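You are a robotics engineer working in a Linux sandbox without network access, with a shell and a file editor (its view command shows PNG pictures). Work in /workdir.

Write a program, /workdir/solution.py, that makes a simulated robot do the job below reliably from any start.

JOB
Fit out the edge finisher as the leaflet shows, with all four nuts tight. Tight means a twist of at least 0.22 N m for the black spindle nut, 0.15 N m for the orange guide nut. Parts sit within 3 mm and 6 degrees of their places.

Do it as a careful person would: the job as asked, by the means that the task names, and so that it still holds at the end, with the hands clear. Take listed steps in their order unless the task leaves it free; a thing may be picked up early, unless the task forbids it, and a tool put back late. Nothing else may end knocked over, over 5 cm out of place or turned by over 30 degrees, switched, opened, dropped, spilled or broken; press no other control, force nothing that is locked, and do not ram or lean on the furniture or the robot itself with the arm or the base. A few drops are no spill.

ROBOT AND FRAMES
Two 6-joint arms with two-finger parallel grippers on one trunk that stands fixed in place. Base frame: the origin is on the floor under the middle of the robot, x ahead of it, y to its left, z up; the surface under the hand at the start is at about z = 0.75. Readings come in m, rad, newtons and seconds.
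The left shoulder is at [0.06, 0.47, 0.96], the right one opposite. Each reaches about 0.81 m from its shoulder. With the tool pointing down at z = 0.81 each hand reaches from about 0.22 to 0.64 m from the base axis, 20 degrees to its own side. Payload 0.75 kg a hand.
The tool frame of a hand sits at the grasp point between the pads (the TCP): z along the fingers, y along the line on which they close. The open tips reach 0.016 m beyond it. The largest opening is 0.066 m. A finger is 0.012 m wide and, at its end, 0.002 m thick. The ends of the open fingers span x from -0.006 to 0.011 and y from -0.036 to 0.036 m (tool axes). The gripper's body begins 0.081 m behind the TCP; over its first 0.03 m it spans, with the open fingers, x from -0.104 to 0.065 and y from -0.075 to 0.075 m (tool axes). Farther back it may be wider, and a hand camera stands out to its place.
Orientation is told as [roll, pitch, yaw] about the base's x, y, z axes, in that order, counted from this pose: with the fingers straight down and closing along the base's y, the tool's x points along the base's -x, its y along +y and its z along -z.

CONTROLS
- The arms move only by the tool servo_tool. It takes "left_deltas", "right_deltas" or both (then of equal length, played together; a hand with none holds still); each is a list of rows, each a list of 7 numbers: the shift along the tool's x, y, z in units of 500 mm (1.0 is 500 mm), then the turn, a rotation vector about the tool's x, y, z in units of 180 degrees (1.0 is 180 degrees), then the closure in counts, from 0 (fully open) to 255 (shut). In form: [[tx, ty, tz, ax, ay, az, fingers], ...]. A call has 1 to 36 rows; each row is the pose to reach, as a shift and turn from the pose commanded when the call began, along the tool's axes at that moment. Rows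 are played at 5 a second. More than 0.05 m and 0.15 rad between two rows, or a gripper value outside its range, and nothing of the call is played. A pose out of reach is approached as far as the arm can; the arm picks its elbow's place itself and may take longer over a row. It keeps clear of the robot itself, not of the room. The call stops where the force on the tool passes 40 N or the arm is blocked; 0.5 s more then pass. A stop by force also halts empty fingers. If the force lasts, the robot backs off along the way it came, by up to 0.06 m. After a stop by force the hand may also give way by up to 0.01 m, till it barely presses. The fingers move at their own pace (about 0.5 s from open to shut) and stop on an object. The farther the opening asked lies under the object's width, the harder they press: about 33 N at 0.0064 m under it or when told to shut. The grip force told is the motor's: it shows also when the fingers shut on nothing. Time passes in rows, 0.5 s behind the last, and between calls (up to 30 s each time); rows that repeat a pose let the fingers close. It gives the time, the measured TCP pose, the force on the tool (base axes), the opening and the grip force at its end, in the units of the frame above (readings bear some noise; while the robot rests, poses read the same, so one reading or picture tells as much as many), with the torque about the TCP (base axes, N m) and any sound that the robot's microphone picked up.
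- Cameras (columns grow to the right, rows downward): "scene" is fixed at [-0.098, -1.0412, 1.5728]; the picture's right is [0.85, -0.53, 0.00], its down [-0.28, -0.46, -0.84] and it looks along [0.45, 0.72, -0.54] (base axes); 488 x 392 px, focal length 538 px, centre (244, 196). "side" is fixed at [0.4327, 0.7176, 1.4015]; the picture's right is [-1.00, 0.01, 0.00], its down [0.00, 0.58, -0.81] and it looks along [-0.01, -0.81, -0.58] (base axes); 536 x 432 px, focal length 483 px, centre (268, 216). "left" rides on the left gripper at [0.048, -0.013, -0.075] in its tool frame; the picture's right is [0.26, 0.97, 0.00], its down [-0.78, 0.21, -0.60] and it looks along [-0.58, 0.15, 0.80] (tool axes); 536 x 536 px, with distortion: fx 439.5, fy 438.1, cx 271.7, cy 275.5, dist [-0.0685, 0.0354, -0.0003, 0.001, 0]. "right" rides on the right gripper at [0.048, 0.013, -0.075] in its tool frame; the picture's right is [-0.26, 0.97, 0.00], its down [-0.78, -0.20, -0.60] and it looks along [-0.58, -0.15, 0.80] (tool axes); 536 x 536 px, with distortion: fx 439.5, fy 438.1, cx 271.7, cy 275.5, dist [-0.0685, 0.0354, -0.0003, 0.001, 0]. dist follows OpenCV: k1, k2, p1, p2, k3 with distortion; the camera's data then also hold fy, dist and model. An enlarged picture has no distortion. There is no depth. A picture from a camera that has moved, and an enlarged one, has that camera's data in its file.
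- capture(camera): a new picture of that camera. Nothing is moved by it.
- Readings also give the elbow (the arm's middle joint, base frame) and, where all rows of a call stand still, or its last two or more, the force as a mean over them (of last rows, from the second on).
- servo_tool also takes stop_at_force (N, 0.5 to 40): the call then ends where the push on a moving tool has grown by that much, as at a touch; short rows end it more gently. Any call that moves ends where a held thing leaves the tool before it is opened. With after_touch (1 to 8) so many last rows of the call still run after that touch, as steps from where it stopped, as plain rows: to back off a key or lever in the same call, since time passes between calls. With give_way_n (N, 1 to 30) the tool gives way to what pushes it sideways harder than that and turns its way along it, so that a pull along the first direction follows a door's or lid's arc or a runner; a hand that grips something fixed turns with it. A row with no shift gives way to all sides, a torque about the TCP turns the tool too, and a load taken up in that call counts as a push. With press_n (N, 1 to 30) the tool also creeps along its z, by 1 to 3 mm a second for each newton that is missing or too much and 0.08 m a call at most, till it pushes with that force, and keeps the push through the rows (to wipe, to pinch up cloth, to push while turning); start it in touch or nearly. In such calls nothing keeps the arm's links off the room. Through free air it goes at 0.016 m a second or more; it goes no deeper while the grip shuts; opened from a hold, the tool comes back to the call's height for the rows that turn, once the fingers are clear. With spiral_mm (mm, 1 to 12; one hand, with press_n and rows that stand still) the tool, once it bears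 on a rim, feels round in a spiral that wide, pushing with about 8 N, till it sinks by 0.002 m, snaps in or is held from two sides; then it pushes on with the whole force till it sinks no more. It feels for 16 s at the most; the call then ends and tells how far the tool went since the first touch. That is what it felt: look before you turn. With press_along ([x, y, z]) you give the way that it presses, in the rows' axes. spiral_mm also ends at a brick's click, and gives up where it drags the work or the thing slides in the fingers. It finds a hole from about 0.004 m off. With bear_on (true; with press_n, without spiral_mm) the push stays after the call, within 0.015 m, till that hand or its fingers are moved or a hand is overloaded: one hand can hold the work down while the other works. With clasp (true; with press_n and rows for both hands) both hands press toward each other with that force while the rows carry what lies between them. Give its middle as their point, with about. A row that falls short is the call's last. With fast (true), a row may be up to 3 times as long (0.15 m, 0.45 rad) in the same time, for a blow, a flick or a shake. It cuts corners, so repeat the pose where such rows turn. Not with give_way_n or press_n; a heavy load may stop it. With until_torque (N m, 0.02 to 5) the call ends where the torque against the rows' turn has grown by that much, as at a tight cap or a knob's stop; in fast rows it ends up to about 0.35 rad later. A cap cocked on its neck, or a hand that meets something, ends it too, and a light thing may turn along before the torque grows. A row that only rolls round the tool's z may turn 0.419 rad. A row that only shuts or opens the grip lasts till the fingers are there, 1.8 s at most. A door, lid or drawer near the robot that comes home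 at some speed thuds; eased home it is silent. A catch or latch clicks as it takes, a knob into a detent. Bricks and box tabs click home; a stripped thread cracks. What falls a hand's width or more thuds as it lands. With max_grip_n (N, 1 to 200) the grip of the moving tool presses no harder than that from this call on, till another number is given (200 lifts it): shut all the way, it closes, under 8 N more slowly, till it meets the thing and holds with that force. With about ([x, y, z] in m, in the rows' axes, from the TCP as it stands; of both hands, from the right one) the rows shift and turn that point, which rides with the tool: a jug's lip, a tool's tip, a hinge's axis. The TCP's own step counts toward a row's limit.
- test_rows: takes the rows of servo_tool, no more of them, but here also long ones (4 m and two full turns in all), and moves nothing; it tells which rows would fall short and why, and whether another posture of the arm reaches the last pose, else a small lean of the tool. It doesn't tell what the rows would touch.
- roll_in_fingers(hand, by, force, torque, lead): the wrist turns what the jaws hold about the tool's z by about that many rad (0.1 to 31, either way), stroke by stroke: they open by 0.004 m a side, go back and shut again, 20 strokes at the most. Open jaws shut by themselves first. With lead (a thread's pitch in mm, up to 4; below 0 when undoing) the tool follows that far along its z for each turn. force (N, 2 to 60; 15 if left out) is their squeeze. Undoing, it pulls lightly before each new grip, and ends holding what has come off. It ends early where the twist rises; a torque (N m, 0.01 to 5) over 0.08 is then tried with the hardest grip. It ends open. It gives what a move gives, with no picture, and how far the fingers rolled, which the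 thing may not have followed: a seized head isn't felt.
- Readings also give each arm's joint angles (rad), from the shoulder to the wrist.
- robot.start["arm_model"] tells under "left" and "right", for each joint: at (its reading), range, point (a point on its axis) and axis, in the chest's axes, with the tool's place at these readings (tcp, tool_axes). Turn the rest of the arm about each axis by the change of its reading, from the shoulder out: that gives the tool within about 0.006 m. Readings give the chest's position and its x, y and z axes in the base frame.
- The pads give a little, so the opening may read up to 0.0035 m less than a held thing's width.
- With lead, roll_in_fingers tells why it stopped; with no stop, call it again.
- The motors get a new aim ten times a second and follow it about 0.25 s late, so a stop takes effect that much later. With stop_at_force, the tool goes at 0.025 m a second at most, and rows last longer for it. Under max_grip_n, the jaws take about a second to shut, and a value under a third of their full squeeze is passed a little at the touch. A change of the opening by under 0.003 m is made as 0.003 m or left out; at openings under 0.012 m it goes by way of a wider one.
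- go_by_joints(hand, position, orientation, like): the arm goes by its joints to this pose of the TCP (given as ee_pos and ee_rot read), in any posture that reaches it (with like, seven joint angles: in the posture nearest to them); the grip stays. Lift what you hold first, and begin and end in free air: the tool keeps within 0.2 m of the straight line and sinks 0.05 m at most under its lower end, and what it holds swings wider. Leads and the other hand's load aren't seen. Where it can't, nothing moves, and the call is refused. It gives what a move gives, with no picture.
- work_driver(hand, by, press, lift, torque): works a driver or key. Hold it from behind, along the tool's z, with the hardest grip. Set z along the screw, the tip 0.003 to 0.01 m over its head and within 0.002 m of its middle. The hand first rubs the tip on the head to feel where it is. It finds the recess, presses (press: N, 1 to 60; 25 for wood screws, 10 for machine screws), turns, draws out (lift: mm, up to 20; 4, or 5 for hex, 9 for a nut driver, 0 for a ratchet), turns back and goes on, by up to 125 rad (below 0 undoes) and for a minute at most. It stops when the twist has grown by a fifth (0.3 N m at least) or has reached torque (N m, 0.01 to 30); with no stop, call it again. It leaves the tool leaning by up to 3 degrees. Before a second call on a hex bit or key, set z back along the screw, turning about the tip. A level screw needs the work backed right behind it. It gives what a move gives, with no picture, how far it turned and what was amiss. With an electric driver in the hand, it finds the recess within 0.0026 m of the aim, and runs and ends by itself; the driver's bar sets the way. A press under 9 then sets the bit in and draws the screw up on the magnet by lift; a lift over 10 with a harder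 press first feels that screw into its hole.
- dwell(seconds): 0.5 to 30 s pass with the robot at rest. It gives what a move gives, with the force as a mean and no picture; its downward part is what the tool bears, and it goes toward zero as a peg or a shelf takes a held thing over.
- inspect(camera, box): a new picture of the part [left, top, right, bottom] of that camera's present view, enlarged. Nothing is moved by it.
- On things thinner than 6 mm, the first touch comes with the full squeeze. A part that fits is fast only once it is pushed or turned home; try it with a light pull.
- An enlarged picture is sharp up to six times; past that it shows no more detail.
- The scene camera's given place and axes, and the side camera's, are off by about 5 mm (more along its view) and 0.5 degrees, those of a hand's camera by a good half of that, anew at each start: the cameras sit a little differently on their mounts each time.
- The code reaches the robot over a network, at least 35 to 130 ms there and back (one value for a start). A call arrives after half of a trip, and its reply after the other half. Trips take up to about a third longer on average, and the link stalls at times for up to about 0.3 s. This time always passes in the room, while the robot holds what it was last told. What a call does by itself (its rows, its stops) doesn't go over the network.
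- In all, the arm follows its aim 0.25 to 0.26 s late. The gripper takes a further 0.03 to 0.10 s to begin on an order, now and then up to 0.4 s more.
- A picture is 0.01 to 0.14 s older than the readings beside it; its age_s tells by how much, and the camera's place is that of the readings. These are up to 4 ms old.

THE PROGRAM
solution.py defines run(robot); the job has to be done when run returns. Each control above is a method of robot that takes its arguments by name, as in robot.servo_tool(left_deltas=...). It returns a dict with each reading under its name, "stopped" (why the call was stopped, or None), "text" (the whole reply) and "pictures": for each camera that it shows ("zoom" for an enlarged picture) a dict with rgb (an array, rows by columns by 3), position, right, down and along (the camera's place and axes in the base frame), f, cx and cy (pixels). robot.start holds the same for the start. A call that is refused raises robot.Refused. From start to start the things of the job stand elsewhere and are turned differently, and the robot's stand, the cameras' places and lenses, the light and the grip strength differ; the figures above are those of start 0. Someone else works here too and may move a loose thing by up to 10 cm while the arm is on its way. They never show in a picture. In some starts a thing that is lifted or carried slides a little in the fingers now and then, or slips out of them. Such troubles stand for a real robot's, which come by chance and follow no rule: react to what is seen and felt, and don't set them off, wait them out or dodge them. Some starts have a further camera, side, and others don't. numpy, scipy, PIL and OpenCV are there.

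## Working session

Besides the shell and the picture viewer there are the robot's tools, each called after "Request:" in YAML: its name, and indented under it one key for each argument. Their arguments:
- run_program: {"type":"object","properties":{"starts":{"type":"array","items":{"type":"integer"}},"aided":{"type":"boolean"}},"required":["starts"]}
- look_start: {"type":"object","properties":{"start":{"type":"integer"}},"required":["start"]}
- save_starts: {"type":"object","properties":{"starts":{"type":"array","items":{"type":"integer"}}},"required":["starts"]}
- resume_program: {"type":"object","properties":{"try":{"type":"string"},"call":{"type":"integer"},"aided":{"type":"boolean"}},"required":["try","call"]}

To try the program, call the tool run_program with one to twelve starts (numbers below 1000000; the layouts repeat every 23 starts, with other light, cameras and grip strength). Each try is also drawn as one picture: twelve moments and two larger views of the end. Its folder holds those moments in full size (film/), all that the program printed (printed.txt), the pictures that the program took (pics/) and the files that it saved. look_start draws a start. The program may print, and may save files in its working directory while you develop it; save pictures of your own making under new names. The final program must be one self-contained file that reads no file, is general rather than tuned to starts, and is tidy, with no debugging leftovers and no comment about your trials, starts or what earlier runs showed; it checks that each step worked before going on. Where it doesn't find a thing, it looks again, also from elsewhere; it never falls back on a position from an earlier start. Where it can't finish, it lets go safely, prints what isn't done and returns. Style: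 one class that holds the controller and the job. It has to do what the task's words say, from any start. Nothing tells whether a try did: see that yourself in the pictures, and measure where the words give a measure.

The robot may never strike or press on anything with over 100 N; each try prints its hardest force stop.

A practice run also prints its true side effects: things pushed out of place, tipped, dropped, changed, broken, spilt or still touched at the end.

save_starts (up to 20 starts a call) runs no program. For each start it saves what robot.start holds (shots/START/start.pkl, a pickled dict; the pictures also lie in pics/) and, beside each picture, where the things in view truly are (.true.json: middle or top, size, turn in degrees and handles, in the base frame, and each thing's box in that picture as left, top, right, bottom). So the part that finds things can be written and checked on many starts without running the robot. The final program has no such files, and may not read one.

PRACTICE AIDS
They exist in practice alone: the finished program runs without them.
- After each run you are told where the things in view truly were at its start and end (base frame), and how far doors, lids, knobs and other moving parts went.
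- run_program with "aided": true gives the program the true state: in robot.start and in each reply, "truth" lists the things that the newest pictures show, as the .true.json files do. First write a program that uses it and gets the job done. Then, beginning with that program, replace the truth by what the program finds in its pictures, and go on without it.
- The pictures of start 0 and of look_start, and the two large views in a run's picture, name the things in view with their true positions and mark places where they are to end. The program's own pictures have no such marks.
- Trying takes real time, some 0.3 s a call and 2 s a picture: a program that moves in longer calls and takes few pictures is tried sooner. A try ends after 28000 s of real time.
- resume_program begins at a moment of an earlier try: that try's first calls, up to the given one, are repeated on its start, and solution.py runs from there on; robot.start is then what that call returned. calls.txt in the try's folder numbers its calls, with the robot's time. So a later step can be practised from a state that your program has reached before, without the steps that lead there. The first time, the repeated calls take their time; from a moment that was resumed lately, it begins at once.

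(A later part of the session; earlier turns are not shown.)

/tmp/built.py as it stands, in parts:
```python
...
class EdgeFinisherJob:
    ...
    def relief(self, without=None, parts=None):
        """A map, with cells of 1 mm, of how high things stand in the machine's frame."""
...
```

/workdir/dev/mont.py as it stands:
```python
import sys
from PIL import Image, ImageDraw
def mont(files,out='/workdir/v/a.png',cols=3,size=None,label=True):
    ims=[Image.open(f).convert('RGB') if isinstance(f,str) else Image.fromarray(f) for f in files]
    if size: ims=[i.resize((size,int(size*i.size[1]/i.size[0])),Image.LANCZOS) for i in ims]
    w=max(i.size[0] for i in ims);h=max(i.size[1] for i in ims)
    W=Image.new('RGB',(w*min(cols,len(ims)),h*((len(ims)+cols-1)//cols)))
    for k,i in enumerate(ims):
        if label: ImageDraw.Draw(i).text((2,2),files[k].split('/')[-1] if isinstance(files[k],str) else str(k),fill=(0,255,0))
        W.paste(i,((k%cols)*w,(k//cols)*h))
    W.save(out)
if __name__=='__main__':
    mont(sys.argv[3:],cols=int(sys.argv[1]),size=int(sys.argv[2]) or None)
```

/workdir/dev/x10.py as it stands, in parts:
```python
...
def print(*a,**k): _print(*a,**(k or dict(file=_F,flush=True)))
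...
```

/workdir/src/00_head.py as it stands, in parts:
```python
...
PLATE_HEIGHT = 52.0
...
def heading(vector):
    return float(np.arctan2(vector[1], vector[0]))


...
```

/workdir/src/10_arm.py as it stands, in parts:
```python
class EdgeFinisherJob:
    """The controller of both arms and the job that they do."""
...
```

```bash
cd /workdir && cat src/50_hands.py
```

```text
    # -------------------------------------------------------------------------------------- handling

    def measure(self, hand, kind, guess, *searches):
        """Fit a part, at about this pose in the world, in a close picture. Tells its pose and how well it fits.

        A search is a spread, a reach and a depth; the wider ones are made only where the first do not fit well.
        """
        shape = PARTS[kind]
        view = self.look(hand, None if kind == "guide" else apply(guess, UP * 0.7 * shape.height),
                         1.2 * shape.radius + 0.3 * shape.height + 6)
        squashed = (self.opening(hand) + 0.7) / (2 * shape.radius) if self.arm[hand].held and kind in SQUEEZE else 1.0
        best = None
        for search in searches:
            fit = self.fit_part(view, kind, inverse(view.camera) @ guess, *search, squashed=squashed)
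            if best is None or fit.share > best.share + 0.08:
                best = fit
            if best.share > 0.62:
                break
        return view.camera @ best.pose, best.share

    def lookout(self, hand, part, grasp):
        """Go to where the hand's camera has a part's top in view, if possible straight above this grasp."""
        arm, picture = self.arm[hand], self.robot.start["pictures"][hand]
        width = OPEN * (1 - arm.closure / 255)
        view = SimpleNamespace(picture=picture, rgb=picture["rgb"], hand=hand)
        view.blocked = self.finger_mask(view, width)
        near = self.machine @ part.place @ grasp
        top = apply(self.machine @ part.place, UP * PARTS[part.kind].height)
        ahead = heading(top - arm.shoulder)
        above = [shifted(near, UP * (top[2] + rise - near[2, 3])) for rise in (15, 30, 50, 80)]
        aside = [self.viewpoint(hand, top, ahead + swing, lean, top[2] + rise)
                 for rise in (50, 100, 160) for lean in (0, 0.25, 0.5) for swing in np.arange(-2.1, 2.2, 0.35)]
        best, relief = (-np.inf, None), self.relief()
        for tips, detour in ((above, 0), (aside, 0.15)):
            tips = np.array([self.within_reach(arm, tip, 3) for tip in tips])
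            cost, room = self.rate(hand, width, tips, relief)
            for tip in tips[np.isfinite(cost) & (room > 4)]:
                camera = tip @ inverse(arm.tip)
                shows = self.showing(view, part, camera) * (2.5 if part.kind == "guide" else 1)
                score = min(shows, 0.7) - np.linalg.norm(camera[:3, 3] - top) / 1500 - detour
                best = max(best, (score, tip), key=lambda pair: pair[0])
            if best[0] > 0.45:
                break
        if best[1] is None:
            raise Setback(f"the {part.kind} cannot be looked at")
        self.travel(hand, best[1])

    def locate(self, hand, part, grasp):
        """Look closely at a loose part, which may lie on something low, and correct its place. Tells by how much."""
        self.lookout(hand, part, grasp)
        found, share = self.measure(hand, part.kind, self.machine @ part.place,
                                    (self.doubt(part.kind, 4), 7), (self.doubt(part.kind, 4, 2, 0.06), 7, 2))
        if share < 0.42:
            raise Setback(f"the {part.kind} is no longer where it was")
        before, found = part.place, inverse(self.machine) @ found
        part.place = levelled(found, max(found[2, 3], before[2, 3]) if found[2, 2] < 0.9995 else before[2, 3])
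        return np.linalg.norm((part.place - before)[:2, 3])

    def lower_round(self, hand, part, grasp):
        """Bring the open fingers down round a part."""
        tip = self.machine @ part.place @ grasp
        above = shifted(tip, UP * max(PARTS[part.kind].height - grasp[2, 3] + 8, 13))
        self.travel(hand, above)
        self.settle(hand, above, level=1.2, height=3, angle=0.015)
        self.move(hand, [shifted(tip, UP * 2)], 5)
        error = self.settle(hand, tip, level=0.8, height=1.2, angle=0.05)
        if np.abs(error).max() > 3.5:
            raise Setback(f"the fingers do not get down round the {part.kind}")

    def rise(self, hand, by):
        self.move(hand, [shifted(self.tip_pose(hand), UP * by)], 8)

    def grips(self, hand, kind):
        return (-9 if kind in SQUEEZE else -5) < self.opening(hand) - 2 * PARTS[kind].radius < 2.5

    def pick_up(self, hand, part, grasp):
        arm = self.arm[hand]
        self.lower_round(hand, part, grasp)
        self.set_opening(hand, 0, max_grip_n=SQUEEZE.get(part.kind, FULL_GRIP))
        if not self.grips(hand, part.kind):
            self.set_opening(hand, 2 * (PARTS[part.kind].radius + SLACK))
            raise Setback(f"the fingers missed the {part.kind}")
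        arm.held = SimpleNamespace(kind=part.kind, pose=inverse(self.tip_pose(hand)) @ self.machine @ part.place)
        self.loose = [other for other in self.loose if other is not part]
        self.rise(hand, 25)
        self.see_hold(hand)

    def see_hold(self, hand):
        """Make sure that the hand still has its part, and see how that sits in the fingers. Tells whether it shows."""
        held = self.arm[hand].held
        if not self.grips(hand, held.kind):
            raise Setback(f"the {held.kind} slipped out of the fingers")
        spin, flat_sided = self.doubt(held.kind, 1)[5], held.kind == "guide"
        searches = [([reach] * 3 + [0.002 if flat_sided else tilt, tilt, spin], reach, reach - 1)
                    for reach, tilt in ((3, 0.02), (8, 0.03), (5, 0.1))]
        found, share = self.measure(hand, held.kind, self.tip_pose(hand) @ held.pose, *searches)
        if share > 0.45:
            held.pose = inverse(self.tip_pose(hand)) @ found
        return share > 0.45

    def check_hold(self, hand, grasp):
        held = self.arm[hand].held
        if not self.see_hold(hand) or (grasp @ held.pose)[2, 2] < np.cos(0.25):
            raise Setback(f"the {held.kind} does not sit well in the fingers")

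    def held_place(self, hand):
        return inverse(self.machine) @ self.tip_pose(hand) @ self.arm[hand].held.pose

    def let_go(self, hand, width):
        """Open the fingers. Tells the part as it stands then."""
        arm = self.arm[hand]
        part = SimpleNamespace(kind=arm.held.kind, place=self.held_place(hand))
        self.set_opening(hand, width)
        arm.held = None
        return part

    def set_down(self, way):
        """Put the held part on the table."""
        hand, held = way.hand, self.arm[way.hand].held
        goal = self.machine @ way.place
        self.travel(hand, shifted(goal, UP * 20) @ inverse(held.pose))
        self.see_hold(hand)
        self.settle(hand, shifted(goal, UP * 8) @ inverse(held.pose), held.pose[:3, 3], level=2, height=2)
        self.sink(hand, goal[:3, 3] - UP, held.pose[:3, 3])
        part = self.let_go(hand, way.width)
        part.place = levelled(part.place, -PLATE_HEIGHT)
        self.loose.append(part)
        self.rise(hand, PARTS[part.kind].height - way.grasp[2, 3] + 15)

    def drag(self, part, way):
        """Put a corner of the shut fingers in a part's hole and pull the part along the table."""
        hand, tip = way.hand, self.machine @ part.place @ way.grasp
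        corner = self.lowest_corner(tip)
        self.travel(hand, shifted(tip, UP * 20))
        self.settle(hand, shifted(tip, UP * 7), corner, level=0.7)
        tip = shifted(tip, UP * (self.sink(hand, apply(tip, corner) - 3 * UP, corner, 6, 6.3) - 8))
        self.follow(hand, [tip, shifted(tip, self.machine[:3, :3] @ way.shift)], pace=5, free=False)
        self.rise(hand, 25)

    def sight_machine(self, hand):
        """The machine's pose as it shows from where the hand is now."""
        view = self.look(hand)
        fit = self.fit_edges(view, self.machine_edges, inverse(view.camera) @ self.machine, [0.5] * 3 + [0.001] * 3, 9)
        return view.camera @ fit.pose if fit.share > 0.5 and fit.support > 30 else self.machine

    def insert(self, way, step):
        """Lower the held part onto its post or into its socket, and let it go there."""
        hand, held = way.hand, self.arm[way.hand].held
        top = SITES[step.site][3]
        self.travel(hand, self.machine @ levelled(way.place, top + 13) @ inverse(held.pose))
        for miss in ((0, 0), (0, 0), (1.5, 0), (-1.5, 0), (0, 1.5), (0, -1.5)):
            self.settle(hand, self.machine @ levelled(way.place, top + 8) @ inverse(held.pose), held.pose[:3, 3], level=1, height=2)
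            self.check_hold(hand, way.grasp)
            mouth = self.sight_machine(hand) @ levelled(way.place, top) @ pose(None, (*miss, 0))
            self.settle(hand, shifted(mouth, UP * 3) @ inverse(held.pose), held.pose[:3, 3], level=0.45, height=1.2)
            depth, enough = (4.5, 1.8) if step.kind in PITCH else (7, 4)
            self.sink(hand, mouth[:3, 3] - UP * depth, held.pose[:3, 3], 10, depth + 0.3)
            if self.see_hold(hand):
                offset = difference(mouth, self.tip_pose(hand) @ held.pose)
                if offset[2] < -enough and np.linalg.norm(offset[3:5]) < 0.12:
                    break
            self.rise(hand, 8)
        else:
            raise Setback(f"the {step.kind} does not go on the {step.site}")
        if step.kind in PITCH:
            self.start_thread(hand)
        else:
            self.slide_down(hand, shifted(mouth, UP * (way.place[2, 3] + 1 - top))[:3, 3])
        height = self.let_go(hand, way.width).place[2, 3]
        place = levelled(way.place, height if step.kind in PITCH else step.seat)
        self.fitted.append(SimpleNamespace(kind=step.kind, way=way, place=place))
        self.rise(hand, PARTS[step.kind].height - way.grasp[2, 3] + 12)

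    def slide_down(self, hand, goal):
        """Lower the held part along the post or the socket that guides it; where it catches, ease off and sway it."""
        point = self.arm[hand].held.pose[:3, 3]
        way = goal - apply(self.tip_pose(hand), point)
        tip = shifted(self.tip_pose(hand), way)
        if way[2] < -12:
            self.follow(hand, [shifted(tip, 5 * UP)], pace=6, free=False)
        for sway in (2.5, 3.5, 4.5, 0):
            left = self.sink(hand, goal, point)
            if left < 2.5 or not sway:
                break
            self.follow(hand, [shifted(tip, sway * np.sin(0.8 * k) * along(0.2 * k) + UP * max(left + 4 - 0.3 * k, 0))
                               for k in range(33)], free=False)

    def gauge(self, hand, part):
        """How far above its place a part on the machine stands, or None if it does not show there."""
        found, share = self.measure(hand, part.kind, self.machine @ part.place, (self.doubt(part.kind, 1, 3, 0.005), 3, 4),
                                    (self.doubt(part.kind, 2, 8, 0.01), 8, 10))
        offset = (inverse(self.machine) @ found - part.place)[:3, 3]
        return offset[2] if share > 0.42 and np.linalg.norm(offset[:2]) < 3 else None

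    # ------------------------------------------------------------------------------------------ nuts

    def round_nut(self, place, grasp, yaws, lead=0.0):
        """The poses of the fingers as they go round a nut's axis, sinking by lead for each turn."""
        return np.array([self.machine @ pose(turn(UP * yaw), place[:3, 3] + UP * lead * (yaw - yaws[0]) / (2 * np.pi)) @ grasp
                         for yaw in yaws])

    def start_thread(self, hand):
        """Give the held nut its first turn, with a light push."""
        held, place = self.arm[hand].held, self.held_place(hand)
        tips = self.round_nut(shifted(place, -2 * UP), inverse(held.pose), heading(place[:, 0]) - np.arange(0.1, 2.4, 0.1))
        count = np.r_[np.isfinite(self.rate(hand, 2 * (PARTS[held.kind].radius + SLACK), tips, self.relief())[0]), False].argmin()
        if count:
            self.follow(hand, tips[:count], free=False, until_torque=0.2)

    def nut_yaw(self, way):
        """How far the fingers have gone round the nut."""
        middle = way.yaws.mean()
        return middle + wrap(heading((inverse(self.machine) @ self.tip_pose(way.hand) @ inverse(way.grasp))[:, 0]) - middle)

    def regrip(self, way, nut, seat):
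        """Open the fingers and take them back round the nut. Tells how far above its seat that still is."""
        hand = way.hand
        self.set_opening(hand, 2 * PARTS[nut.kind].radius + 12)
        back = self.round_nut(nut.place, way.grasp, np.r_[way.yaws[way.yaws > self.nut_yaw(way)][::-1], way.yaws[0]])
        self.move(hand, back, 40)
        self.settle(hand, back[-1], level=0.8, height=1.6, angle=0.03)
        above = self.gauge(hand, nut)
        if above is None:
            raise Setback(f"the {nut.kind} does not show on its thread")
        height = nut.place[2, 3] + above
        nut.place[2, 3] = max(nut.place[2, 3] + 0.7 * above, seat)
        return height - seat

    def grip_nut(self, hand, nut, force):
        self.set_opening(hand, 0, max_grip_n=force)
        if not self.grips(hand, nut.kind):
            raise Setback(f"the fingers missed the {nut.kind}")

    def stroke(self, way, nut, yaws):
        """Turn the gripped nut through these yaws. Tells how far the fingers have crept off it sideways."""
        tips = self.round_nut(nut.place, way.grasp, yaws, PITCH[nut.kind])
        self.follow(way.hand, tips[1:], free=False)
        nut.place[2, 3] -= PITCH[nut.kind] * (yaws[0] - yaws[-1]) / (2 * np.pi)
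        return abs(difference(tips[-1], self.tip_pose(way.hand))[0])

    def pull(self, way, nut, step):
        """Turn the gripped nut by steps until the fingers slip round it. Tells whether the twist has shown it tight."""
        yaw, tight = way.yaws[0], 0
        while yaw - step > way.yaws[-1] and tight < 3:
            crept = self.stroke(way, nut, [yaw, yaw - step])
            twist = -np.dot(self.reading[way.hand + "_torque"], self.read_tool(way.hand)[:3, 2])
            tight += twist > TIGHT[nut.kind] + WRIST_FRICTION
            yaw, step = yaw - step, 0.12 if twist > 2.5 * WRIST_FRICTION else step
            if crept > 4.5:
                break
        return tight > 0

    def tighten(self, step):
        """Run the nut down with a light grip, then pull it with the full one, which slips before a thread can strip."""
        nut, pitch = self.fitted[-1], PITCH[step.kind]
        way = self.plan_strokes(nut, step.seat)
        first, last = way.yaws[[0, -1]]
        self.ask_opening(way.hand, 2 * PARTS[nut.kind].radius + 12)
        self.lower_round(way.hand, SimpleNamespace(kind=nut.kind, place=pose(turn(UP * first), nut.place[:3, 3])), way.grasp)
        tight = 0
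        for _ in range(int(2 * np.pi * (nut.place[2, 3] - step.seat + 3) / pitch / (first - last)) + 12):
            gap = self.regrip(way, nut, step.seat)
            if gap > 1.5:
                self.grip_nut(way.hand, nut, 12)
                self.stroke(way, nut, way.yaws[way.yaws > first - 2 * np.pi * (gap - 1) / pitch])
            else:
                self.grip_nut(way.hand, nut, FULL_GRIP)
                tight += self.pull(way, nut, 0.12 if tight else 0.25)
                nut.place[2, 3] = max(nut.place[2, 3], step.seat)
            if tight == 3:
                self.set_opening(way.hand, 2 * PARTS[nut.kind].radius + 12)
                return self.rise(way.hand, 30)
        raise Setback(f"the {step.kind} on the {step.site} does not get tight")
```

```bash
cd /workdir && cat dev/off.py dev/hook.py dev/x10.py dev/x16.py dev/res.sh dev/ed.py dev/p6.py; ls runs | tail -20; tail -5 runs/047_start19/o.txt
```

```text
import sys,pickle,glob,types,numpy as np,cv2,time,json
sys.path.insert(0,'/workdir/dev')
from mont import mont
np.set_printoptions(linewidth=200,suppress=True,precision=2)
_src=''.join(open(f).read() for f in sorted(glob.glob('/workdir/src/[0-8]*.py')))
open('/tmp/built.py','w').write(_src)
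exec(compile(_src,'/tmp/built.py','exec'))
def job(start):
    return EdgeFinisherJob(SimpleNamespace(start=start,Refused=Exception))
def shot(s): return pickle.load(open(f'/workdir/shots/{s}/start.pkl','rb'))
def rdir(r): return glob.glob(f'/workdir/runs/{r:03d}_*')[0] if isinstance(r,int) else f'/workdir/runs/{r}'
def runlog(r): return pickle.load(open(rdir(r)+'/log.pkl','rb'))
def runstate(r): return pickle.load(open(rdir(r)+'/state.pkl','rb'))
def overlay(j,view,rel,edges,scale=1):
    pts,tan,pol=edges(inverse(rel)[:3,3]);seen,px,n=j.project_edges(view,rel,pts,tan);ok=j.in_sight(view,seen,px)
    im=cv2.resize(view.rgb.astype('u1'),None,fx=scale,fy=scale,interpolation=cv2.INTER_CUBIC)
    for p in px[ok]: cv2.circle(im,tuple(((p+.5)*scale).astype(int).tolist()),1,(0,255,0),-1)
    return im
def at(j,L,i):
    while 'left_ee_pos' not in L[i][2]: i-=1
    j.reading=L[i][2]
NAMES={'steel collar':'collar','sanding drum':'drum','grooved burnisher':'burnisher','brass spacer':'spacer','felt buff':'felt','strap guide':'guide','beeswax stick':'wax','little gum jar':'jar','black spindle nut':'black nut','orange guide nut':'orange nut'}
def survey(name):
    d=f'/workdir/runs/{name}/';L=pickle.load(open(d+'log.pkl','rb'));j=job(L[0][2]);st=pickle.load(open(d+'state.pkl','rb'))
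    for h,a in st.pop('arm').items(): j.arm[h].__dict__.update(a.__dict__)
    j.__dict__.update(st)
    vs=[]
    for o in pickle.load(open(d+'views.pkl','rb')):
        v=j.make_view(o.hand,o.picture);v.hand,v.tool,v.angles,v.camera,v.blocked,v.tag=o.hand,o.tool,o.angles,o.camera,o.blocked,o.tag;vs.append(v)
    T=[(NAMES[t['name']],np.array(t['centre'])*1000,np.radians(t['yaw'])) for t in L[0][2]['truth'] if t['name'] in NAMES]
    return j,vs,T

import pickle, time, traceback
class Rec:
    def __init__(s,robot):
        s._r=robot; s.start=robot.start; s.Refused=robot.Refused; s.log=[('start',{},robot.start)]; s.truth=robot.start.get('truth')
    def __getattr__(s,n):
        def f(**kw):
            r=getattr(s._r,n)(**kw)
            if r.get('pictures') and 'truth' in r: s.truth=r['truth']
            s.log.append((n,kw,{k:v for k,v in r.items() if k not in ('pictures','truth')})); return r
        return f
_F=open('o.txt','w')
np.set_printoptions(linewidth=200,suppress=True,precision=2)
def P(*a): print(*a,file=_F,flush=True)
BASE=0;RESUME=None;RESUME0='/workdir/runs/022_start4/log.pkl'
def run(robot):
    rec=Rec(robot)
    if RESUME:
        job=EdgeFinisherJob.__new__(EdgeFinisherJob);job.__dict__.update(pickle.load(open(RESUME,'rb')));job.robot=rec
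        job.reading=robot.start if 'left_ee_pos' in robot.start else job.reading
        for h,a in job.arm.items():
            a.troubles=[]
            if not hasattr(a,'aim'):
                q=job.read_angles(h);sag,band=job.friction(a,q);a.lead=np.clip((a.lag-sag)/band,-1,1);a.aim=job.aim_for(a,q,a.lead);a.reviews=0
        rec.start=pickle.load(open(RESUME0,'rb'))[0][2];rec.truth=rec.start.get('truth')
    else: job=EdgeFinisherJob(rec)
    try: experiment(job,rec)
    except Exception: P(traceback.format_exc())
    if ERR: P('follow errors mean',np.mean(ERR,0)[:3],'sd',np.std(ERR,0)[:3],len(ERR))
    if OVT: P('overtravel',np.percentile(OVT,[50,90,99,100],axis=0).T.round(1).tolist())
    pickle.dump(rec.log,open('log.pkl','wb'))
    pickle.dump({k:v for k,v in job.__dict__.items() if k!='robot' and not callable(v)},open('state.pkl','wb'))
NAMES={'steel collar':'collar','sanding drum':'drum','grooved burnisher':'burnisher','brass spacer':'spacer','felt buff':'felt','strap guide':'guide','beeswax stick':'wax','little gum jar':'jar','black spindle nut':'black nut','orange guide nut':'orange nut'}
def setup(j,hands=HANDS):
    for h in HANDS: j.park(h)
    j.find_machine();P('machine',j.machine[:3,3])
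    for h in hands: j.learn_arm(h)
    P('machine',j.machine[:3,3],[round(s.misfit) for s in j.sightings])
def T0(rec,kind,near=None):
    c=[t for t in rec.start['truth'] if NAMES.get(t['name'])==kind]
    if near is not None: c.sort(key=lambda t:np.linalg.norm(np.array(t['centre'][:2])*1000-near))
    return np.array([c[0]['centre'][0]*1000,c[0]['centre'][1]*1000,TABLE])
def ST(j,h,tag=''):
    r=j.reading;t=j.tip_pose(h)
    P(tag,'#%d'%(len(j.robot.log)-1),'tip',t[:3,3],'F',r[h+'_ft_force'],'T',r[h+'_torque'],'w %.1f'%j.opening(h),'g',r[h+'_grasp_force'],r.get('stopped') or '',r.get('sound') or '')
def TR(rec,kind,near):
    c=[t for t in rec.truth if NAMES.get(t['name'])==kind]
    c.sort(key=lambda t:np.linalg.norm(np.array(t['centre'][:2])*1000-near[:2]))
    return (c[0]['centre'],c[0]['yaw'],c[0]['tilt']) if c else None
def overlay(j,view,rel,edges,name,scale=2):
    pts,tan,pol=edges(inverse(rel)[:3,3]);seen,px,n=j.project_edges(view,rel,pts,tan);ok=j.in_sight(view,seen,px)
    im=cv2.resize(view.rgb.astype('u1'),None,fx=scale,fy=scale,interpolation=cv2.INTER_CUBIC)
    for p in px[ok]: cv2.circle(im,tuple(((p+.5)*scale).astype(int).tolist()),1,(0,255,0),-1)
    if name: cv2.imwrite(name,im[...,::-1])
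    return im
def SAVE(j,name='mid.pkl'):
    pickle.dump({k:v for k,v in j.__dict__.items() if k!='robot'},open(name,'wb'));P('SAVED',name,'at call',BASE+len(j.robot.log)-1)
def TZ(j,h):
    return float(np.array(j.reading[h+'_torque'])@j.read_tool(h)[:3,2])
def tilt(p): return np.degrees(p[:2,2])
def trace(j):
    """log the main calls"""
    C=EdgeFinisherJob
    def wrapm(name,after):
        f=getattr(C,name)
        def g(s,*a,**k):
            n=len(s.robot.log);r=f(s,*a,**k);after(s,r,len(s.robot.log)-n,*a,**k);return r
        setattr(C,name,g)
    lean=lambda g:np.arctan2(g[0,2],-g[2,2])
    N=lambda s:'#%d'%(BASE+len(s.robot.log)-1)
    wrapm('plan',lambda s,p,n,st:P(N(s),'PLAN',st.kind,st.site,p.source.hand,'lean %.2f z %.1f'%(lean(p.source.grasp),p.source.grasp[2,3]),'from',p.source.place[:2,3].round(),'yaw %.2f w %.0f c %.1f'%(heading(p.source.place[:,0]),p.source.width,p.source.cost),'to',p.goal.place[:3,3].round(),'yaw %.2f c %.1f'%(heading(p.goal.place[:,0]),p.goal.cost),'' if p.final else 'RELAY'))
    wrapm('plan_strokes',lambda s,w,n,*a:P(N(s),'STROKES',w.hand,'lean %.1f'%lean(w.grasp),w.yaws[[0,-1]]))
    fp=C.fit_part
    def fit_part(s,view,kind,guess,*a,**k):
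        f=fp(s,view,kind,guess,*a,**k);s.lastfit=(view,f);return f
    C.fit_part=fit_part
    def meas(s,r,n,h,kind,guess,*a):
        import sys
        who=sys._getframe(2).f_code.co_name;d=difference(guess,r[0]);view,f=s.lastfit;s.lastfit=None;f.pose=inverse(view.camera)@r[0]
        m=inverse(s.machine)@r[0]
        P(N(s),'  ',who,'d',d[:3].round(1),np.degrees(d[3:]).round(1),'share %.2f'%r[1],'at',m[:3,3].round(1),'tilt',tilt(m).round(1),'w %.1f'%s.opening(h),TR(s.robot,kind,r[0][:3,3]) if s.robot.truth else '')
        if PICS and r[1]<.6: pickle.dump((view.picture,view.hand,view.camera,s.opening(h),s.machine,kind,inverse(view.camera)@guess,a,f.pose),open('m_%04d.pkl'%(BASE+len(s.robot.log)-1),'wb'))
        if PICS: overlay(s,view,f.pose,lambda e:s.part_edges(kind,e),'o_%04d.jpg'%(BASE+len(s.robot.log)-1),1)
    wrapm('measure',meas)
    wrapm('sight_machine',lambda s,m,n,h:P(N(s),'   sight',(apply(m,s.held_place(h)[:3,3])-apply(s.machine,s.held_place(h)[:3,3])).round(2),np.degrees(difference(s.machine,m)[3:]).round(2)))
    F=lambda s,h:np.round(s.reading[h+'_ft_force']).tolist()
    wrapm('sink',lambda s,r,n,h,*a,**k:P(N(s),'   sink left %.1f in %d'%(r,n),'F',F(s,h),s.held_place(h)[:3,3].round(1) if s.arm[h].held else ''))
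    se=C.settle
    def settle(s,h,*a,**k):
        n=len(s.robot.log);o=s.overtravel(h);r=se(s,h,*a,**k);n=len(s.robot.log)-n;o2=s.overtravel(h);OVT.append((np.linalg.norm(o),np.linalg.norm(o2-o)))
        if n>13 or VERB or np.linalg.norm(o2-o)>8: P(N(s),'   settle',r.round(1),'in',n,'overtravel',o.round(1),o2.round(1))
        return r
    C.settle=settle
    lg=C.let_go
    def let_go(s,h,w):
        P(N(s),'   let go at',s.held_place(h)[:3,3].round(1),'tilt',tilt(s.held_place(h)).round(1),'F',F(s,h));return lg(s,h,w)
    C.let_go=let_go
    cl=C.call
    def call(s,name,**k):
        r=cl(s,name,**k)
        for key in r:
            if 'out of reach' in key: P(N(s),'   !! short',r[key])
        if r.get('stopped') or r.get('sound'): P(N(s),'   !!',r.get('stopped'),r.get('sound'))
        if name=='servo_tool':
            for h in HANDS:
                if np.linalg.norm(r[h+'_ft_force'])>27: P(N(s),'   !! force',h,r[h+'_ft_force'])
        return r
    C.call=call
    fo=C.follow
    def follow(s,h,*a,**k):
        import sys
        who=sys._getframe(1).f_code.co_name;r=fo(s,h,*a,**k)
        e=(s.tip_pose(h)-s.within_reach(s.arm[h],a[0][-1]))[:3,3];ERR.append((*e,s.read_angles(h)[2],k.get('free',True)))
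        if np.abs(e).max()>6 and not r: P(N(s),'   follow off',who,e.round(1),'q2 %.2f'%s.read_angles(h)[2])
        if who in('stroke','start_thread'): P(N(s),'     ',who,'Tz %.2f'%TZ(s,h),'T',s.reading[h+'_torque'],'F',F(s,h),'yaw %.2f'%heading(-s.tip_pose(h)[:,0]),'w %.1f'%s.opening(h))
        return r
    C.follow=follow
    wrapm('take_stock',lambda s,r,n,v:P(N(s),'STOCK missing',r,'weakest',[(p.kind,round(float(p.score),2)) for p in sorted(s.loose,key=lambda p:p.score)[:3]]))
    rs=C.rescue
    def rescue(s,p,w):
        tip=s.machine@w.place@w.grasp
        P(N(s),'RESCUE',p.kind,w.hand,'at',p.place[:2,3].round(),'cost %.1f lean %.2f head %.2f cant %.2f'%(w.cost,np.arccos(-tip[2,2]),heading(tip[:,2]),tip[2,1]),'DRAG %s'%w.shift.round() if not w.width else 'PINCH %s'%w.grasp[:3,3].round(1))
        rs(s,p,w)
        P(N(s),'  now',[q.place[:2,3].round() for q in s.loose if q.kind==p.kind])
    C.rescue=rescue
PICS=True;VERB=False;ERR=[];OVT=[]
_print=print
def print(*a,**k): _print(*a,**(k or dict(file=_F,flush=True)))
def experiment(j,rec):
    trace(j)
    C=EdgeFinisherJob;ds=C.do_step;gr=C.get_ready;n0=len(j.fitted)
    def do_step(s,i):
        if i<n0: return
        ds(s,i);SAVE(s,'mid%d.pkl'%len(s.fitted))
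    def get_ready(s):
        if not RESUME: gr(s);SAVE(s)
    C.do_step=do_step;C.get_ready=get_ready
    j.run()
_print=print
def print(*a,**k): _print(*a,**(k or dict(file=_F,flush=True)))
def experiment(j,rec):
    trace(j)
    if not RESUME: j.get_ready();SAVE(j)
    j.prepare();SAVE(j,'mid0.pkl')
    P('left',[(p.kind,round(float(h),1)) for p in j.loose if (h:=j.hardship(p,p.place))>4])
#!/bin/bash
# usage: res.sh RUNDIRNAME midN.pkl [experiment file]   (RUNDIRNAME=none for a fresh run)
cd /workdir
X=${3:-dev/x10.py}
if [ "$1" = none ]; then echo "RESUME=None;BASE=0" > /tmp/res.py
else
C=$(grep "SAVED $2 at call" runs/$1/o.txt | tail -1 | awk '{print $NF}')
C=${CALL:-$C}
S=${1##*_start}
L=$(ls -d runs/*_start$S | while read d; do grep -q "^RESUME=None" <(grep "^RESUME=" $d/solution.py 2>/dev/null | tail -1) && [ -f $d/log.pkl ] && echo $d; done | tail -1)
echo "RESUME='/workdir/runs/$1/$2';RESUME0='/workdir/$L/log.pkl';BASE=$C" > /tmp/res.py
cat /tmp/res.py
fi
dev/mk.sh /tmp/res.py $X
import re
def sub(f,a,b):
    f='/workdir/src/'+f;s=open(f).read();assert s.count(a)==1,(f,a,s.count(a));open(f,'w').write(s.replace(a,b))
def method(f,name,new):
    f='/workdir/src/'+f;s=open(f).read();m=re.search(r'    (@staticmethod\n    )?def %s\(.*?(?=\n    def |\n    @static|\n    # ---|\Z)'%name,s,re.S);assert m,name
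    open(f,'w').write(s[:m.start()]+new.strip('\n')+'\n'+s[m.end():])
from off import *
def load(n):
    j=EdgeFinisherJob.__new__(EdgeFinisherJob);j.__dict__.update(runstate(f'041_start{n}'));j.loose,j.clutter=pickle.load(open(f'/tmp/st41_{n}.pkl','rb'));return j
if __name__=='__main__':
  for n,kind,w in ((2,'orange nut',(145,-54)),(8,'orange nut',(115,-93)),(9,'spacer',(156,-51)),(7,'black nut',(130,-86)),(0,'collar',(134,41)),(10,'collar',(116,-112))):
    j=load(n);p=min([q for q in j.loose if q.kind==kind],key=lambda q:np.linalg.norm(q.place[:2,3]-w));rel=j.relief(p)
    c=apply(j.machine@p.place,UP*(PARTS[kind].height-3))
    for h in HANDS:
      out=[]
      for rolls in ([0],[-.3,.3],[-.6,.6],[-1,1],[-1.5,1.5]):
        H,T,Q=[a.ravel() for a in np.meshgrid(np.arange(-2,2,.08),np.arange(.3,1.15,.04),rolls,indexing='ij')]
        R=(Rotation.from_euler('z',H[:,None])*Rotation.from_euler('y',-T[:,None])*Rotation.from_euler('z',Q[:,None])).as_matrix()@TOOL_DOWN
        tips=np.tile(np.eye(4),(len(R),1,1));tips[:,:3,:3]=R;tips[:,:3,3]=c+(4.9*R[:,:,0]*np.sign(R[:,2:,0])+2.2*R[:,:,1]*np.sign(R[:,2:,1]))
        cost,room=j.rate(h,0,tips,rel,30);k=cost.argmin()
        if room.any(): 
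            k=k if np.isfinite(cost[k]) else np.where(room!=0,room,-99).argmax()
            pts=j.hand_points(h,0);cl=np.array([j.clearance(rel,tips[k][None],q[None])[0] for q in pts]);m=cl.argmin()
            out.append('  c%.1f room %.1f H%.2f T%.2f Q%.1f d%.0f lim %s at %s'%(cost[k],room[k],H[k],T[k],Q[k],np.linalg.norm(j.stretch(j.arm[h],tips[k])),pts[m].round(),apply(inverse(j.machine)@tips[k],pts[m]).round()))
      if out: print(n,kind,h);print('\n'.join(out))
044_start6
044_start7
044_start9
045_start0
046_start1
046_start10
046_start4
046_start5
046_start6
047_start12
047_start13
047_start14
047_start15
047_start16
047_start17
047_start18
047_start19
047_start20
047_start21
047_start22
Not done: the guide on the studs.
Not done: the orange nut on the left stud.
Not done: the orange nut on the right stud.
follow errors mean [0.13 0.1  0.18] sd [1.94 1.5  2.83] 402
overtravel [[0.9, 2.7, 5.2, 5.6], [0.9, 2.7, 7.2, 8.1]]
```

```bash
cd /workdir && grep -vE "^#[0-9]+ +(settle|follow)" runs/047_start19/o.txt | head -40 | cut -c1-220; ls runs/047_start19 | head -30; cat dev/r1.py
```

```text
#111 STOCK missing [] weakest [('felt', 2.31), ('burnisher', 2.37), ('wax', 2.45)]
SAVED mid.pkl at call 111
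#111 RESCUE drum left at [109.  95.] cost 10.1 lean 0.75 head -1.08 cant -0.57 DRAG [26. 97.  0.]
#116    locate d [ 0.3 -1.1  0.1] [-0. -0. -0.] share 0.74 at [109.3  94.4 -51.9] tilt [-0.  0.] w 0.0 
#127    sink left 2.3 in 8 F [6.0, -1.0, 11.0] 
#173 STOCK missing ['drum'] weakest [('felt', 2.33), ('burnisher', 2.37), ('wax', 2.47)]
#217 STOCK missing ['drum'] weakest [('felt', 2.36), ('burnisher', 2.4), ('wax', 2.47)]
#261 STOCK missing ['drum'] weakest [('burnisher', 2.34), ('felt', 2.35), ('wax', 2.45)]
#261   now []
#261 PLAN jar round socket left lean 0.40 z 22.3 from [  7. 238.] yaw -0.87 w 51 c 2.1 to [ 58. 103.   0.] yaw -0.52 c 2.2 
#266    locate d [ 0.5  0.1 -0.1] [-0.1  0.1  0. ] share 0.71 at [  7.8 237.7 -52.1] tilt [ 0.1 -0. ] w 51.0 
#274    see_hold d [1.5 0.6 0.2] [ 0.1 -0.6  0. ] share 0.77 at [ 10.5 237.8 -26.5] tilt [-0.2  0.2] w 32.5 
#281    see_hold d [-0.   0.1 -0. ] [ 0.1 -0.  -0. ] share 0.77 at [ 58.3 102.9  22. ] tilt [ 0.4 -0.5] w 32.5 
#283    sight [-0.19 -0.02  0.14] [-0.01  0.03  0.06]
#292    sink left -0.1 in 6 F [3.0, -3.0, 2.0] [ 58.  103.2   6.5]
#294    see_hold d [-0.6 -0.4 -0.1] [-0.5  0.2  0. ] share 0.73 at [ 57.3 103.1   6.5] tilt [ 0.9 -0.4] w 32.5 
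#296    sink left -1.0 in 2 F [-11.0, 6.0, 0.0] [ 57.3 103.1   0.2]
#296    let go at [ 57.3 103.1   0.2] tilt [ 1.1 -0.5] F [-11.0, 6.0, 0.0]
#301    gauge d [-0.6 -0.3  0.1] [ 0.   0.3 -0. ] share 0.70 at [ 57.6 103.1   0.1] tilt [ 0.2 -0.2] w 51.5 
SAVED mid1.pkl at call 301
#301 PLAN wax square socket right lean 0.50 z 30.6 from [ 108. -289.] yaw -0.10 w 38 c 3.2 to [  60. -106.    0.] yaw -0.00 c 8.0 
#307    locate d [-0.3  1.   0.8] [ 0.1 -0.6  0.4] share 0.69 at [ 108.2 -288.   -51.2] tilt [-0.6 -0. ] w 38.0 
#319    see_hold d [0.8 0.6 1.4] [ 0.  -0.4  1.1] share 0.68 at [ 110.2 -287.4  -26. ] tilt [-0.3 -0.2] w 18.7 
#327    see_hold d [-0.2 -0.   0. ] [-0.1 -1.4 -1. ] share 0.68 at [  60.7 -106.1   24.8] tilt [-0.9  0.6] w 18.7 
#329    sight [0. 0. 0.] [0. 0. 0.]
#341    sink left -0.2 in 10 F [3.0, 3.0, -0.0] [  59.7 -106.2    8.8]
#343    see_hold d [ 0.  -0.   0.2] [-0.2  0.1  0.9] share 0.67 at [  59.7 -106.2    8.9] tilt [-0.4 -0.5] w 18.7 
#347    sink left 0.7 in 4 F [7.0, 6.0, 1.0] [  60.2 -106.1    1.7]
#347    let go at [  60.2 -106.1    1.7] tilt [-0.7 -0.9] F [7.0, 6.0, 1.0]
#352    gauge d [-1.4  0.1  0.8] [0.1 0.1 0.1] share 0.73 at [  58.7 -105.9    0.8] tilt [ 0.1 -0.1] w 28.8 
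SAVED mid2.pkl at call 352
#352 PLAN collar short spindle left lean 0.40 z 3.8 from [ 91. 319.] yaw -0.17 w 50 c 2.0 to [12. 50.  0.] yaw -0.70 c 2.2 
#358    locate d [-0.2 -0.8 -0.3] [-0.   0.2  0. ] share 0.83 at [ 91.  318.7 -52.3] tilt [0.2 0. ] w 51.5 
#367    see_hold d [ 1.1 -0.8  0.1] [ 0.   0.2 -0. ] share 0.87 at [ 89.1 317.1 -29.9] tilt [ 0.6 -0.2] w 30.0 
#373    see_hold d [ 0.  -0.  -0.3] [ 0.  -0.1 -0. ] share 0.86 at [12.  50.1 81.8] tilt [-0.  -0.1] w 30.0 
#375    sight [ 0.16 -0.02  0.29] [-0.05  0.03 -0.08]
#386    sink left -0.2 in 5 F [2.0, -3.0, 2.0] [12.5 49.7 67. ]
#388    see_hold d [-0.4 -0.1 -1.3] [0.  0.1 0. ] share 0.86 at [12.1 49.9 65.7] tilt [ 0.2 -0.2] w 30.0 
#391    sink left -0.4 in 2 F [-8.0, 8.0, 1.0] [11.7 50.5  0.9]
#391    let go at [11.7 50.5  0.9] tilt [ 0.2 -0.4] F [-8.0, 8.0, 1.0]
calls.txt
film
film.png
log.pkl
m_0443.pkl
m_0580.pkl
m_0717.pkl
m_0854.pkl
m_0991.pkl
mid.pkl
mid1.pkl
mid2.pkl
mid3.pkl
mid4.pkl
o.txt
o_0116.jpg
o_0266.jpg
o_0274.jpg
o_0281.jpg
o_0294.jpg
o_0301.jpg
o_0307.jpg
o_0319.jpg
o_0327.jpg
o_0343.jpg
o_0352.jpg
o_0358.jpg
o_0367.jpg
o_0373.jpg
o_0388.jpg
from off import *
ims=[]
for n in sys.argv[1:]:
    j=EdgeFinisherJob.__new__(EdgeFinisherJob);j.__dict__.update(runstate(f'041_start{n}'))
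    im=cv2.applyColorMap(np.clip(30*np.sqrt(j.relief()+PLATE_HEIGHT),0,255).astype('u1')[::-1,::-1],cv2.COLORMAP_JET)[120:700]
    im=cv2.resize(im,None,fx=.52,fy=.52,interpolation=cv2.INTER_AREA);cv2.putText(im,n,(5,20),0,.7,(255,255,255),2);ims.append(im)
while len(ims)%3: ims.append(0*ims[0])
cv2.imwrite('/workdir/v/a.png',np.vstack([np.hstack(ims[i:i+3]) for i in range(0,len(ims),3)]))
```

Request:
look_start:
  start: 19

```text
time_s: 0.0
left_ee_pos: [0.3268, 0.1376, 1.0262]
left_ee_rot: [0.008, 0.007, -0.002]
left_ft_force: [0.3, 0.2, -0.6]
left_torque: [0.02, 0.03, -0.03]
left_grip_width: 0.066
left_grasp_force: 0.2
left_joint angles: [0.895, 0.237, 0.0, 1.37, 0.0, 1.545, 0.894]
left_elbow: [0.14, 0.37, 1.237]
right_ee_pos: [0.3272, -0.1356, 1.0269]
right_ee_rot: [-0.007, 0.007, 0.001]
right_ft_force: [0.3, 0.6, -0.7]
right_torque: [0.01, -0.01, 0.02]
right_grip_width: 0.066
right_grasp_force: 0.1
right_joint angles: [0.895, 0.244, 0.0, 1.361, 0.002, 1.546, 0.894]
right_elbow: [0.141, -0.3682, 1.237]
chest position: [-0.0001, -0.0, 0.96]
chest axes: [[1.0, 0.0, 0.0], [0.0, 1.0, 0.0], [0.0, 0.0, 1.0]]
pictures: runs/048_start19/pics/000_scene.png, runs/048_start19/pics/000_right.png, runs/048_start19/pics/000_left.png, runs/048_start19/pics/000_side.png
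```

View /workdir/runs/048_start19/pics/000_side.png

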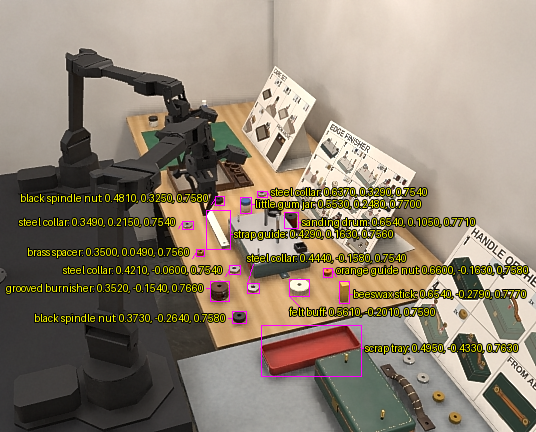

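View /workdir/runs/047_start19/film.png

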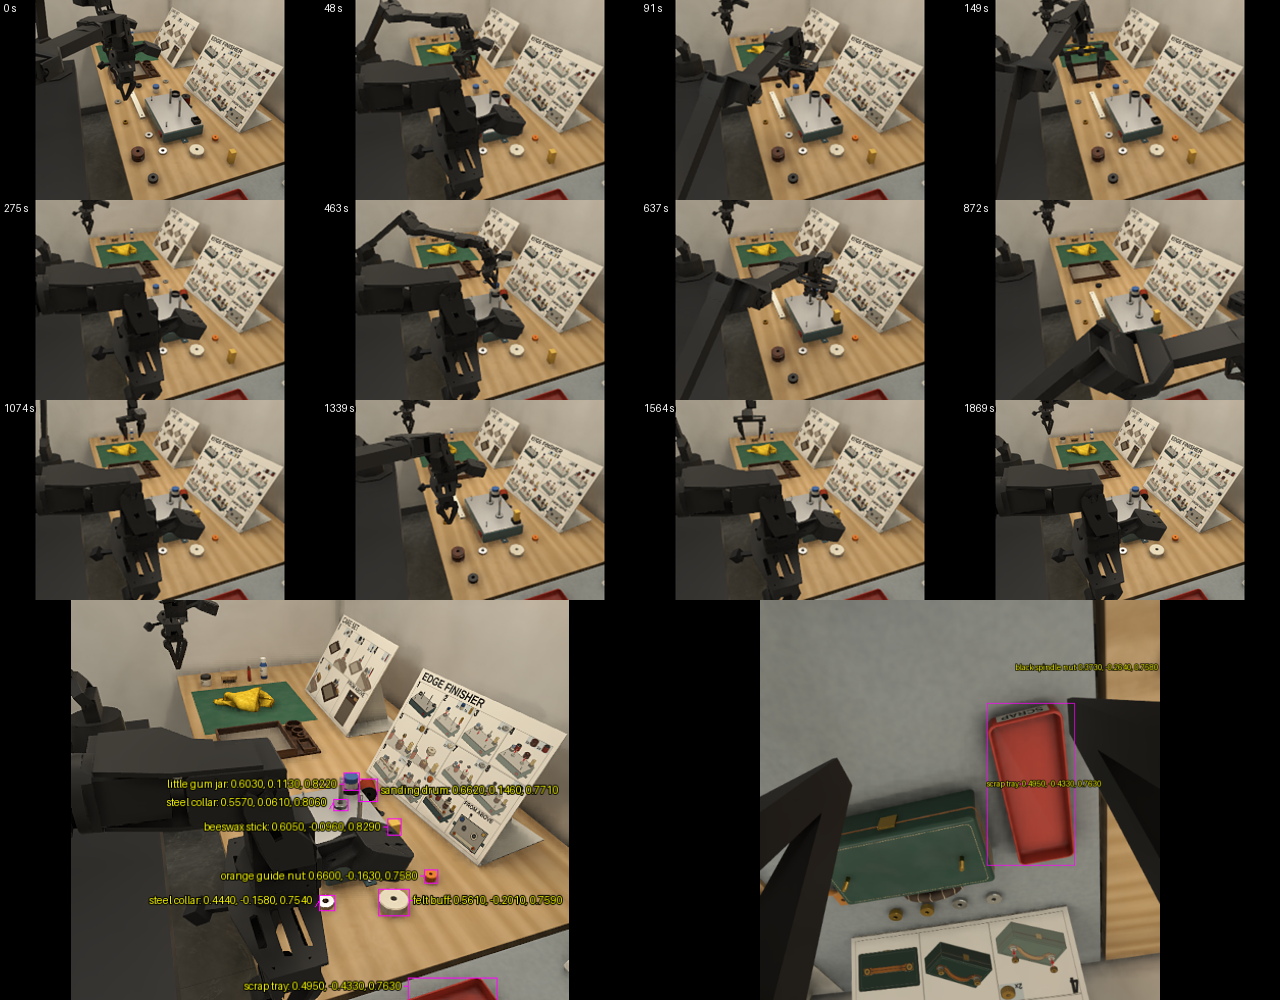

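```bash
cd /workdir && ls runs/047_start19/film runs/047_start19/pics | head -30; python3 -c "
import cv2,glob
f=sorted(glob.glob('runs/047_start19/film/*'))
im=cv2.imread(f[7]);print(im.shape)
ims=[cv2.resize(cv2.imread(x)[140:260,220:380],None,fx=3,fy=3,interpolation=cv2.INTER_CUBIC) for x in (f[0],f[7])]
import numpy as np
cv2.imwrite('v/a.png',np.hstack(ims))"
```

```text
runs/047_start19/film:
00_0s.png
01_48s.png
02_91s.png
03_149s.png
04_275s.png
05_463s.png
06_637s.png
07_872s.png
08_1074s.png
09_1339s.png
10_1564s.png
11_1869s.png

runs/047_start19/pics:
000_left.json
000_left.png
000_right.json
000_right.png
000_scene.json
000_scene.png
000_side.json
000_side.png
006_left.json
006_left.png
009_left.json
009_left.png
014_left.json
014_left.png
016_left.json
(400, 640, 3)
```

View /workdir/v/a.png

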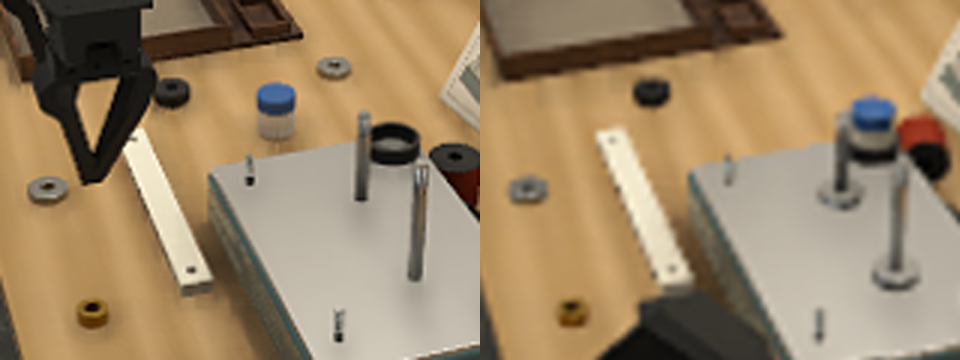

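```bash
cd /workdir/dev && cat > k1.py <<'EOF'
from off import *
CASES={8:('043_start8','orange nut',(112,-93)),13:('047_start13','collar',(105,-44)),15:('047_start15','spacer',(102,-40)),16:('047_start16','collar',(101,-15)),18:('047_start18','collar',(104,-57)),21:('047_start21','spacer',(109,-8)),19:('047_start19','drum',(109,95))}
def load(r,name='mid.pkl'):
    j=EdgeFinisherJob.__new__(EdgeFinisherJob);j.__dict__.update(pickle.load(open(f'/workdir/runs/{r}/{name}','rb')))
    for a in j.arm.values(): a.troubles=[]
    return j
def case(n):
    r,kind,w=CASES[n];j=load(r)
    return j,min([q for q in j.loose if q.kind==kind],key=lambda q:np.linalg.norm(q.place[:2,3]-w))
def draw(j,tag=''):
    im=cv2.applyColorMap(np.clip(30*np.sqrt(j.relief()+PLATE_HEIGHT),0,255).astype('u1')[::-1,::-1],cv2.COLORMAP_JET)[120:700]
    im=cv2.resize(im,None,fx=.52,fy=.52,interpolation=cv2.INTER_AREA);cv2.putText(im,tag,(5,20),0,.6,(255,255,255),2);return im
if __name__=='__main__':
    ims=[]
    for n in CASES:
        j,p=case(n);ims.append(draw(j,'%d %s'%(n,j.machine[:2,3].round())))
        print(n,p.kind,p.place[:2,3].round(),'yaw %.2f'%heading(j.machine[:,0]),[(q.kind,q.place[:2,3].round().tolist()) for q in j.loose if q is not p and q.place[0,3]>60],[(q.place[:2,3].round(),round(heading(q.place[:,0]),2)) for q in j.loose if q.kind=='guide'])
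    while len(ims)%3: ims.append(0*ims[0])
    cv2.imwrite('/workdir/v/a.png',np.vstack([np.hstack(ims[i:i+3]) for i in range(0,len(ims),3)]))
EOF
python3 k1.py
```

```text
8 orange nut [115. -93.] yaw -0.01 [('black nut', [141.0, -240.0]), ('jar', [164.0, 261.0]), ('black nut', [121.0, 143.0]), ('spacer', [78.0, -217.0])] [(array([-229.,  -76.]), 1.5)]
13 collar [105. -42.] yaw -0.01 [('collar', [115.0, 154.0]), ('orange nut', [134.0, 277.0]), ('wax', [142.0, -228.0])] [(array([-203.,   51.]), 1.58)]
15 spacer [103. -41.] yaw 0.00 [('drum', [83.0, 342.0]), ('collar', [225.0, -166.0]), ('jar', [104.0, 272.0])] [(array([-148.,   96.]), 1.66)]
16 collar [100. -17.] yaw 0.00 [('collar', [72.0, -157.0]), ('collar', [120.0, -266.0]), ('collar', [121.0, 266.0])] [(array([-137., -100.]), 1.57)]
18 collar [105. -56.] yaw 0.01 [('spacer', [165.0, -205.0]), ('burnisher', [112.0, -139.0])] [(array([-202.,  -18.]), 1.61)]
21 spacer [108.  -7.] yaw 0.00 [('drum', [60.0, 231.0]), ('felt', [142.0, -204.0]), ('wax', [121.0, -302.0])] [(array([-179.,  -55.]), 1.26)]
19 drum [109.  95.] yaw 0.00 [('collar', [91.0, 320.0]), ('orange nut', [113.0, -173.0]), ('wax', [108.0, -289.0])] [(array([-117.,  153.]), 1.56)]
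```

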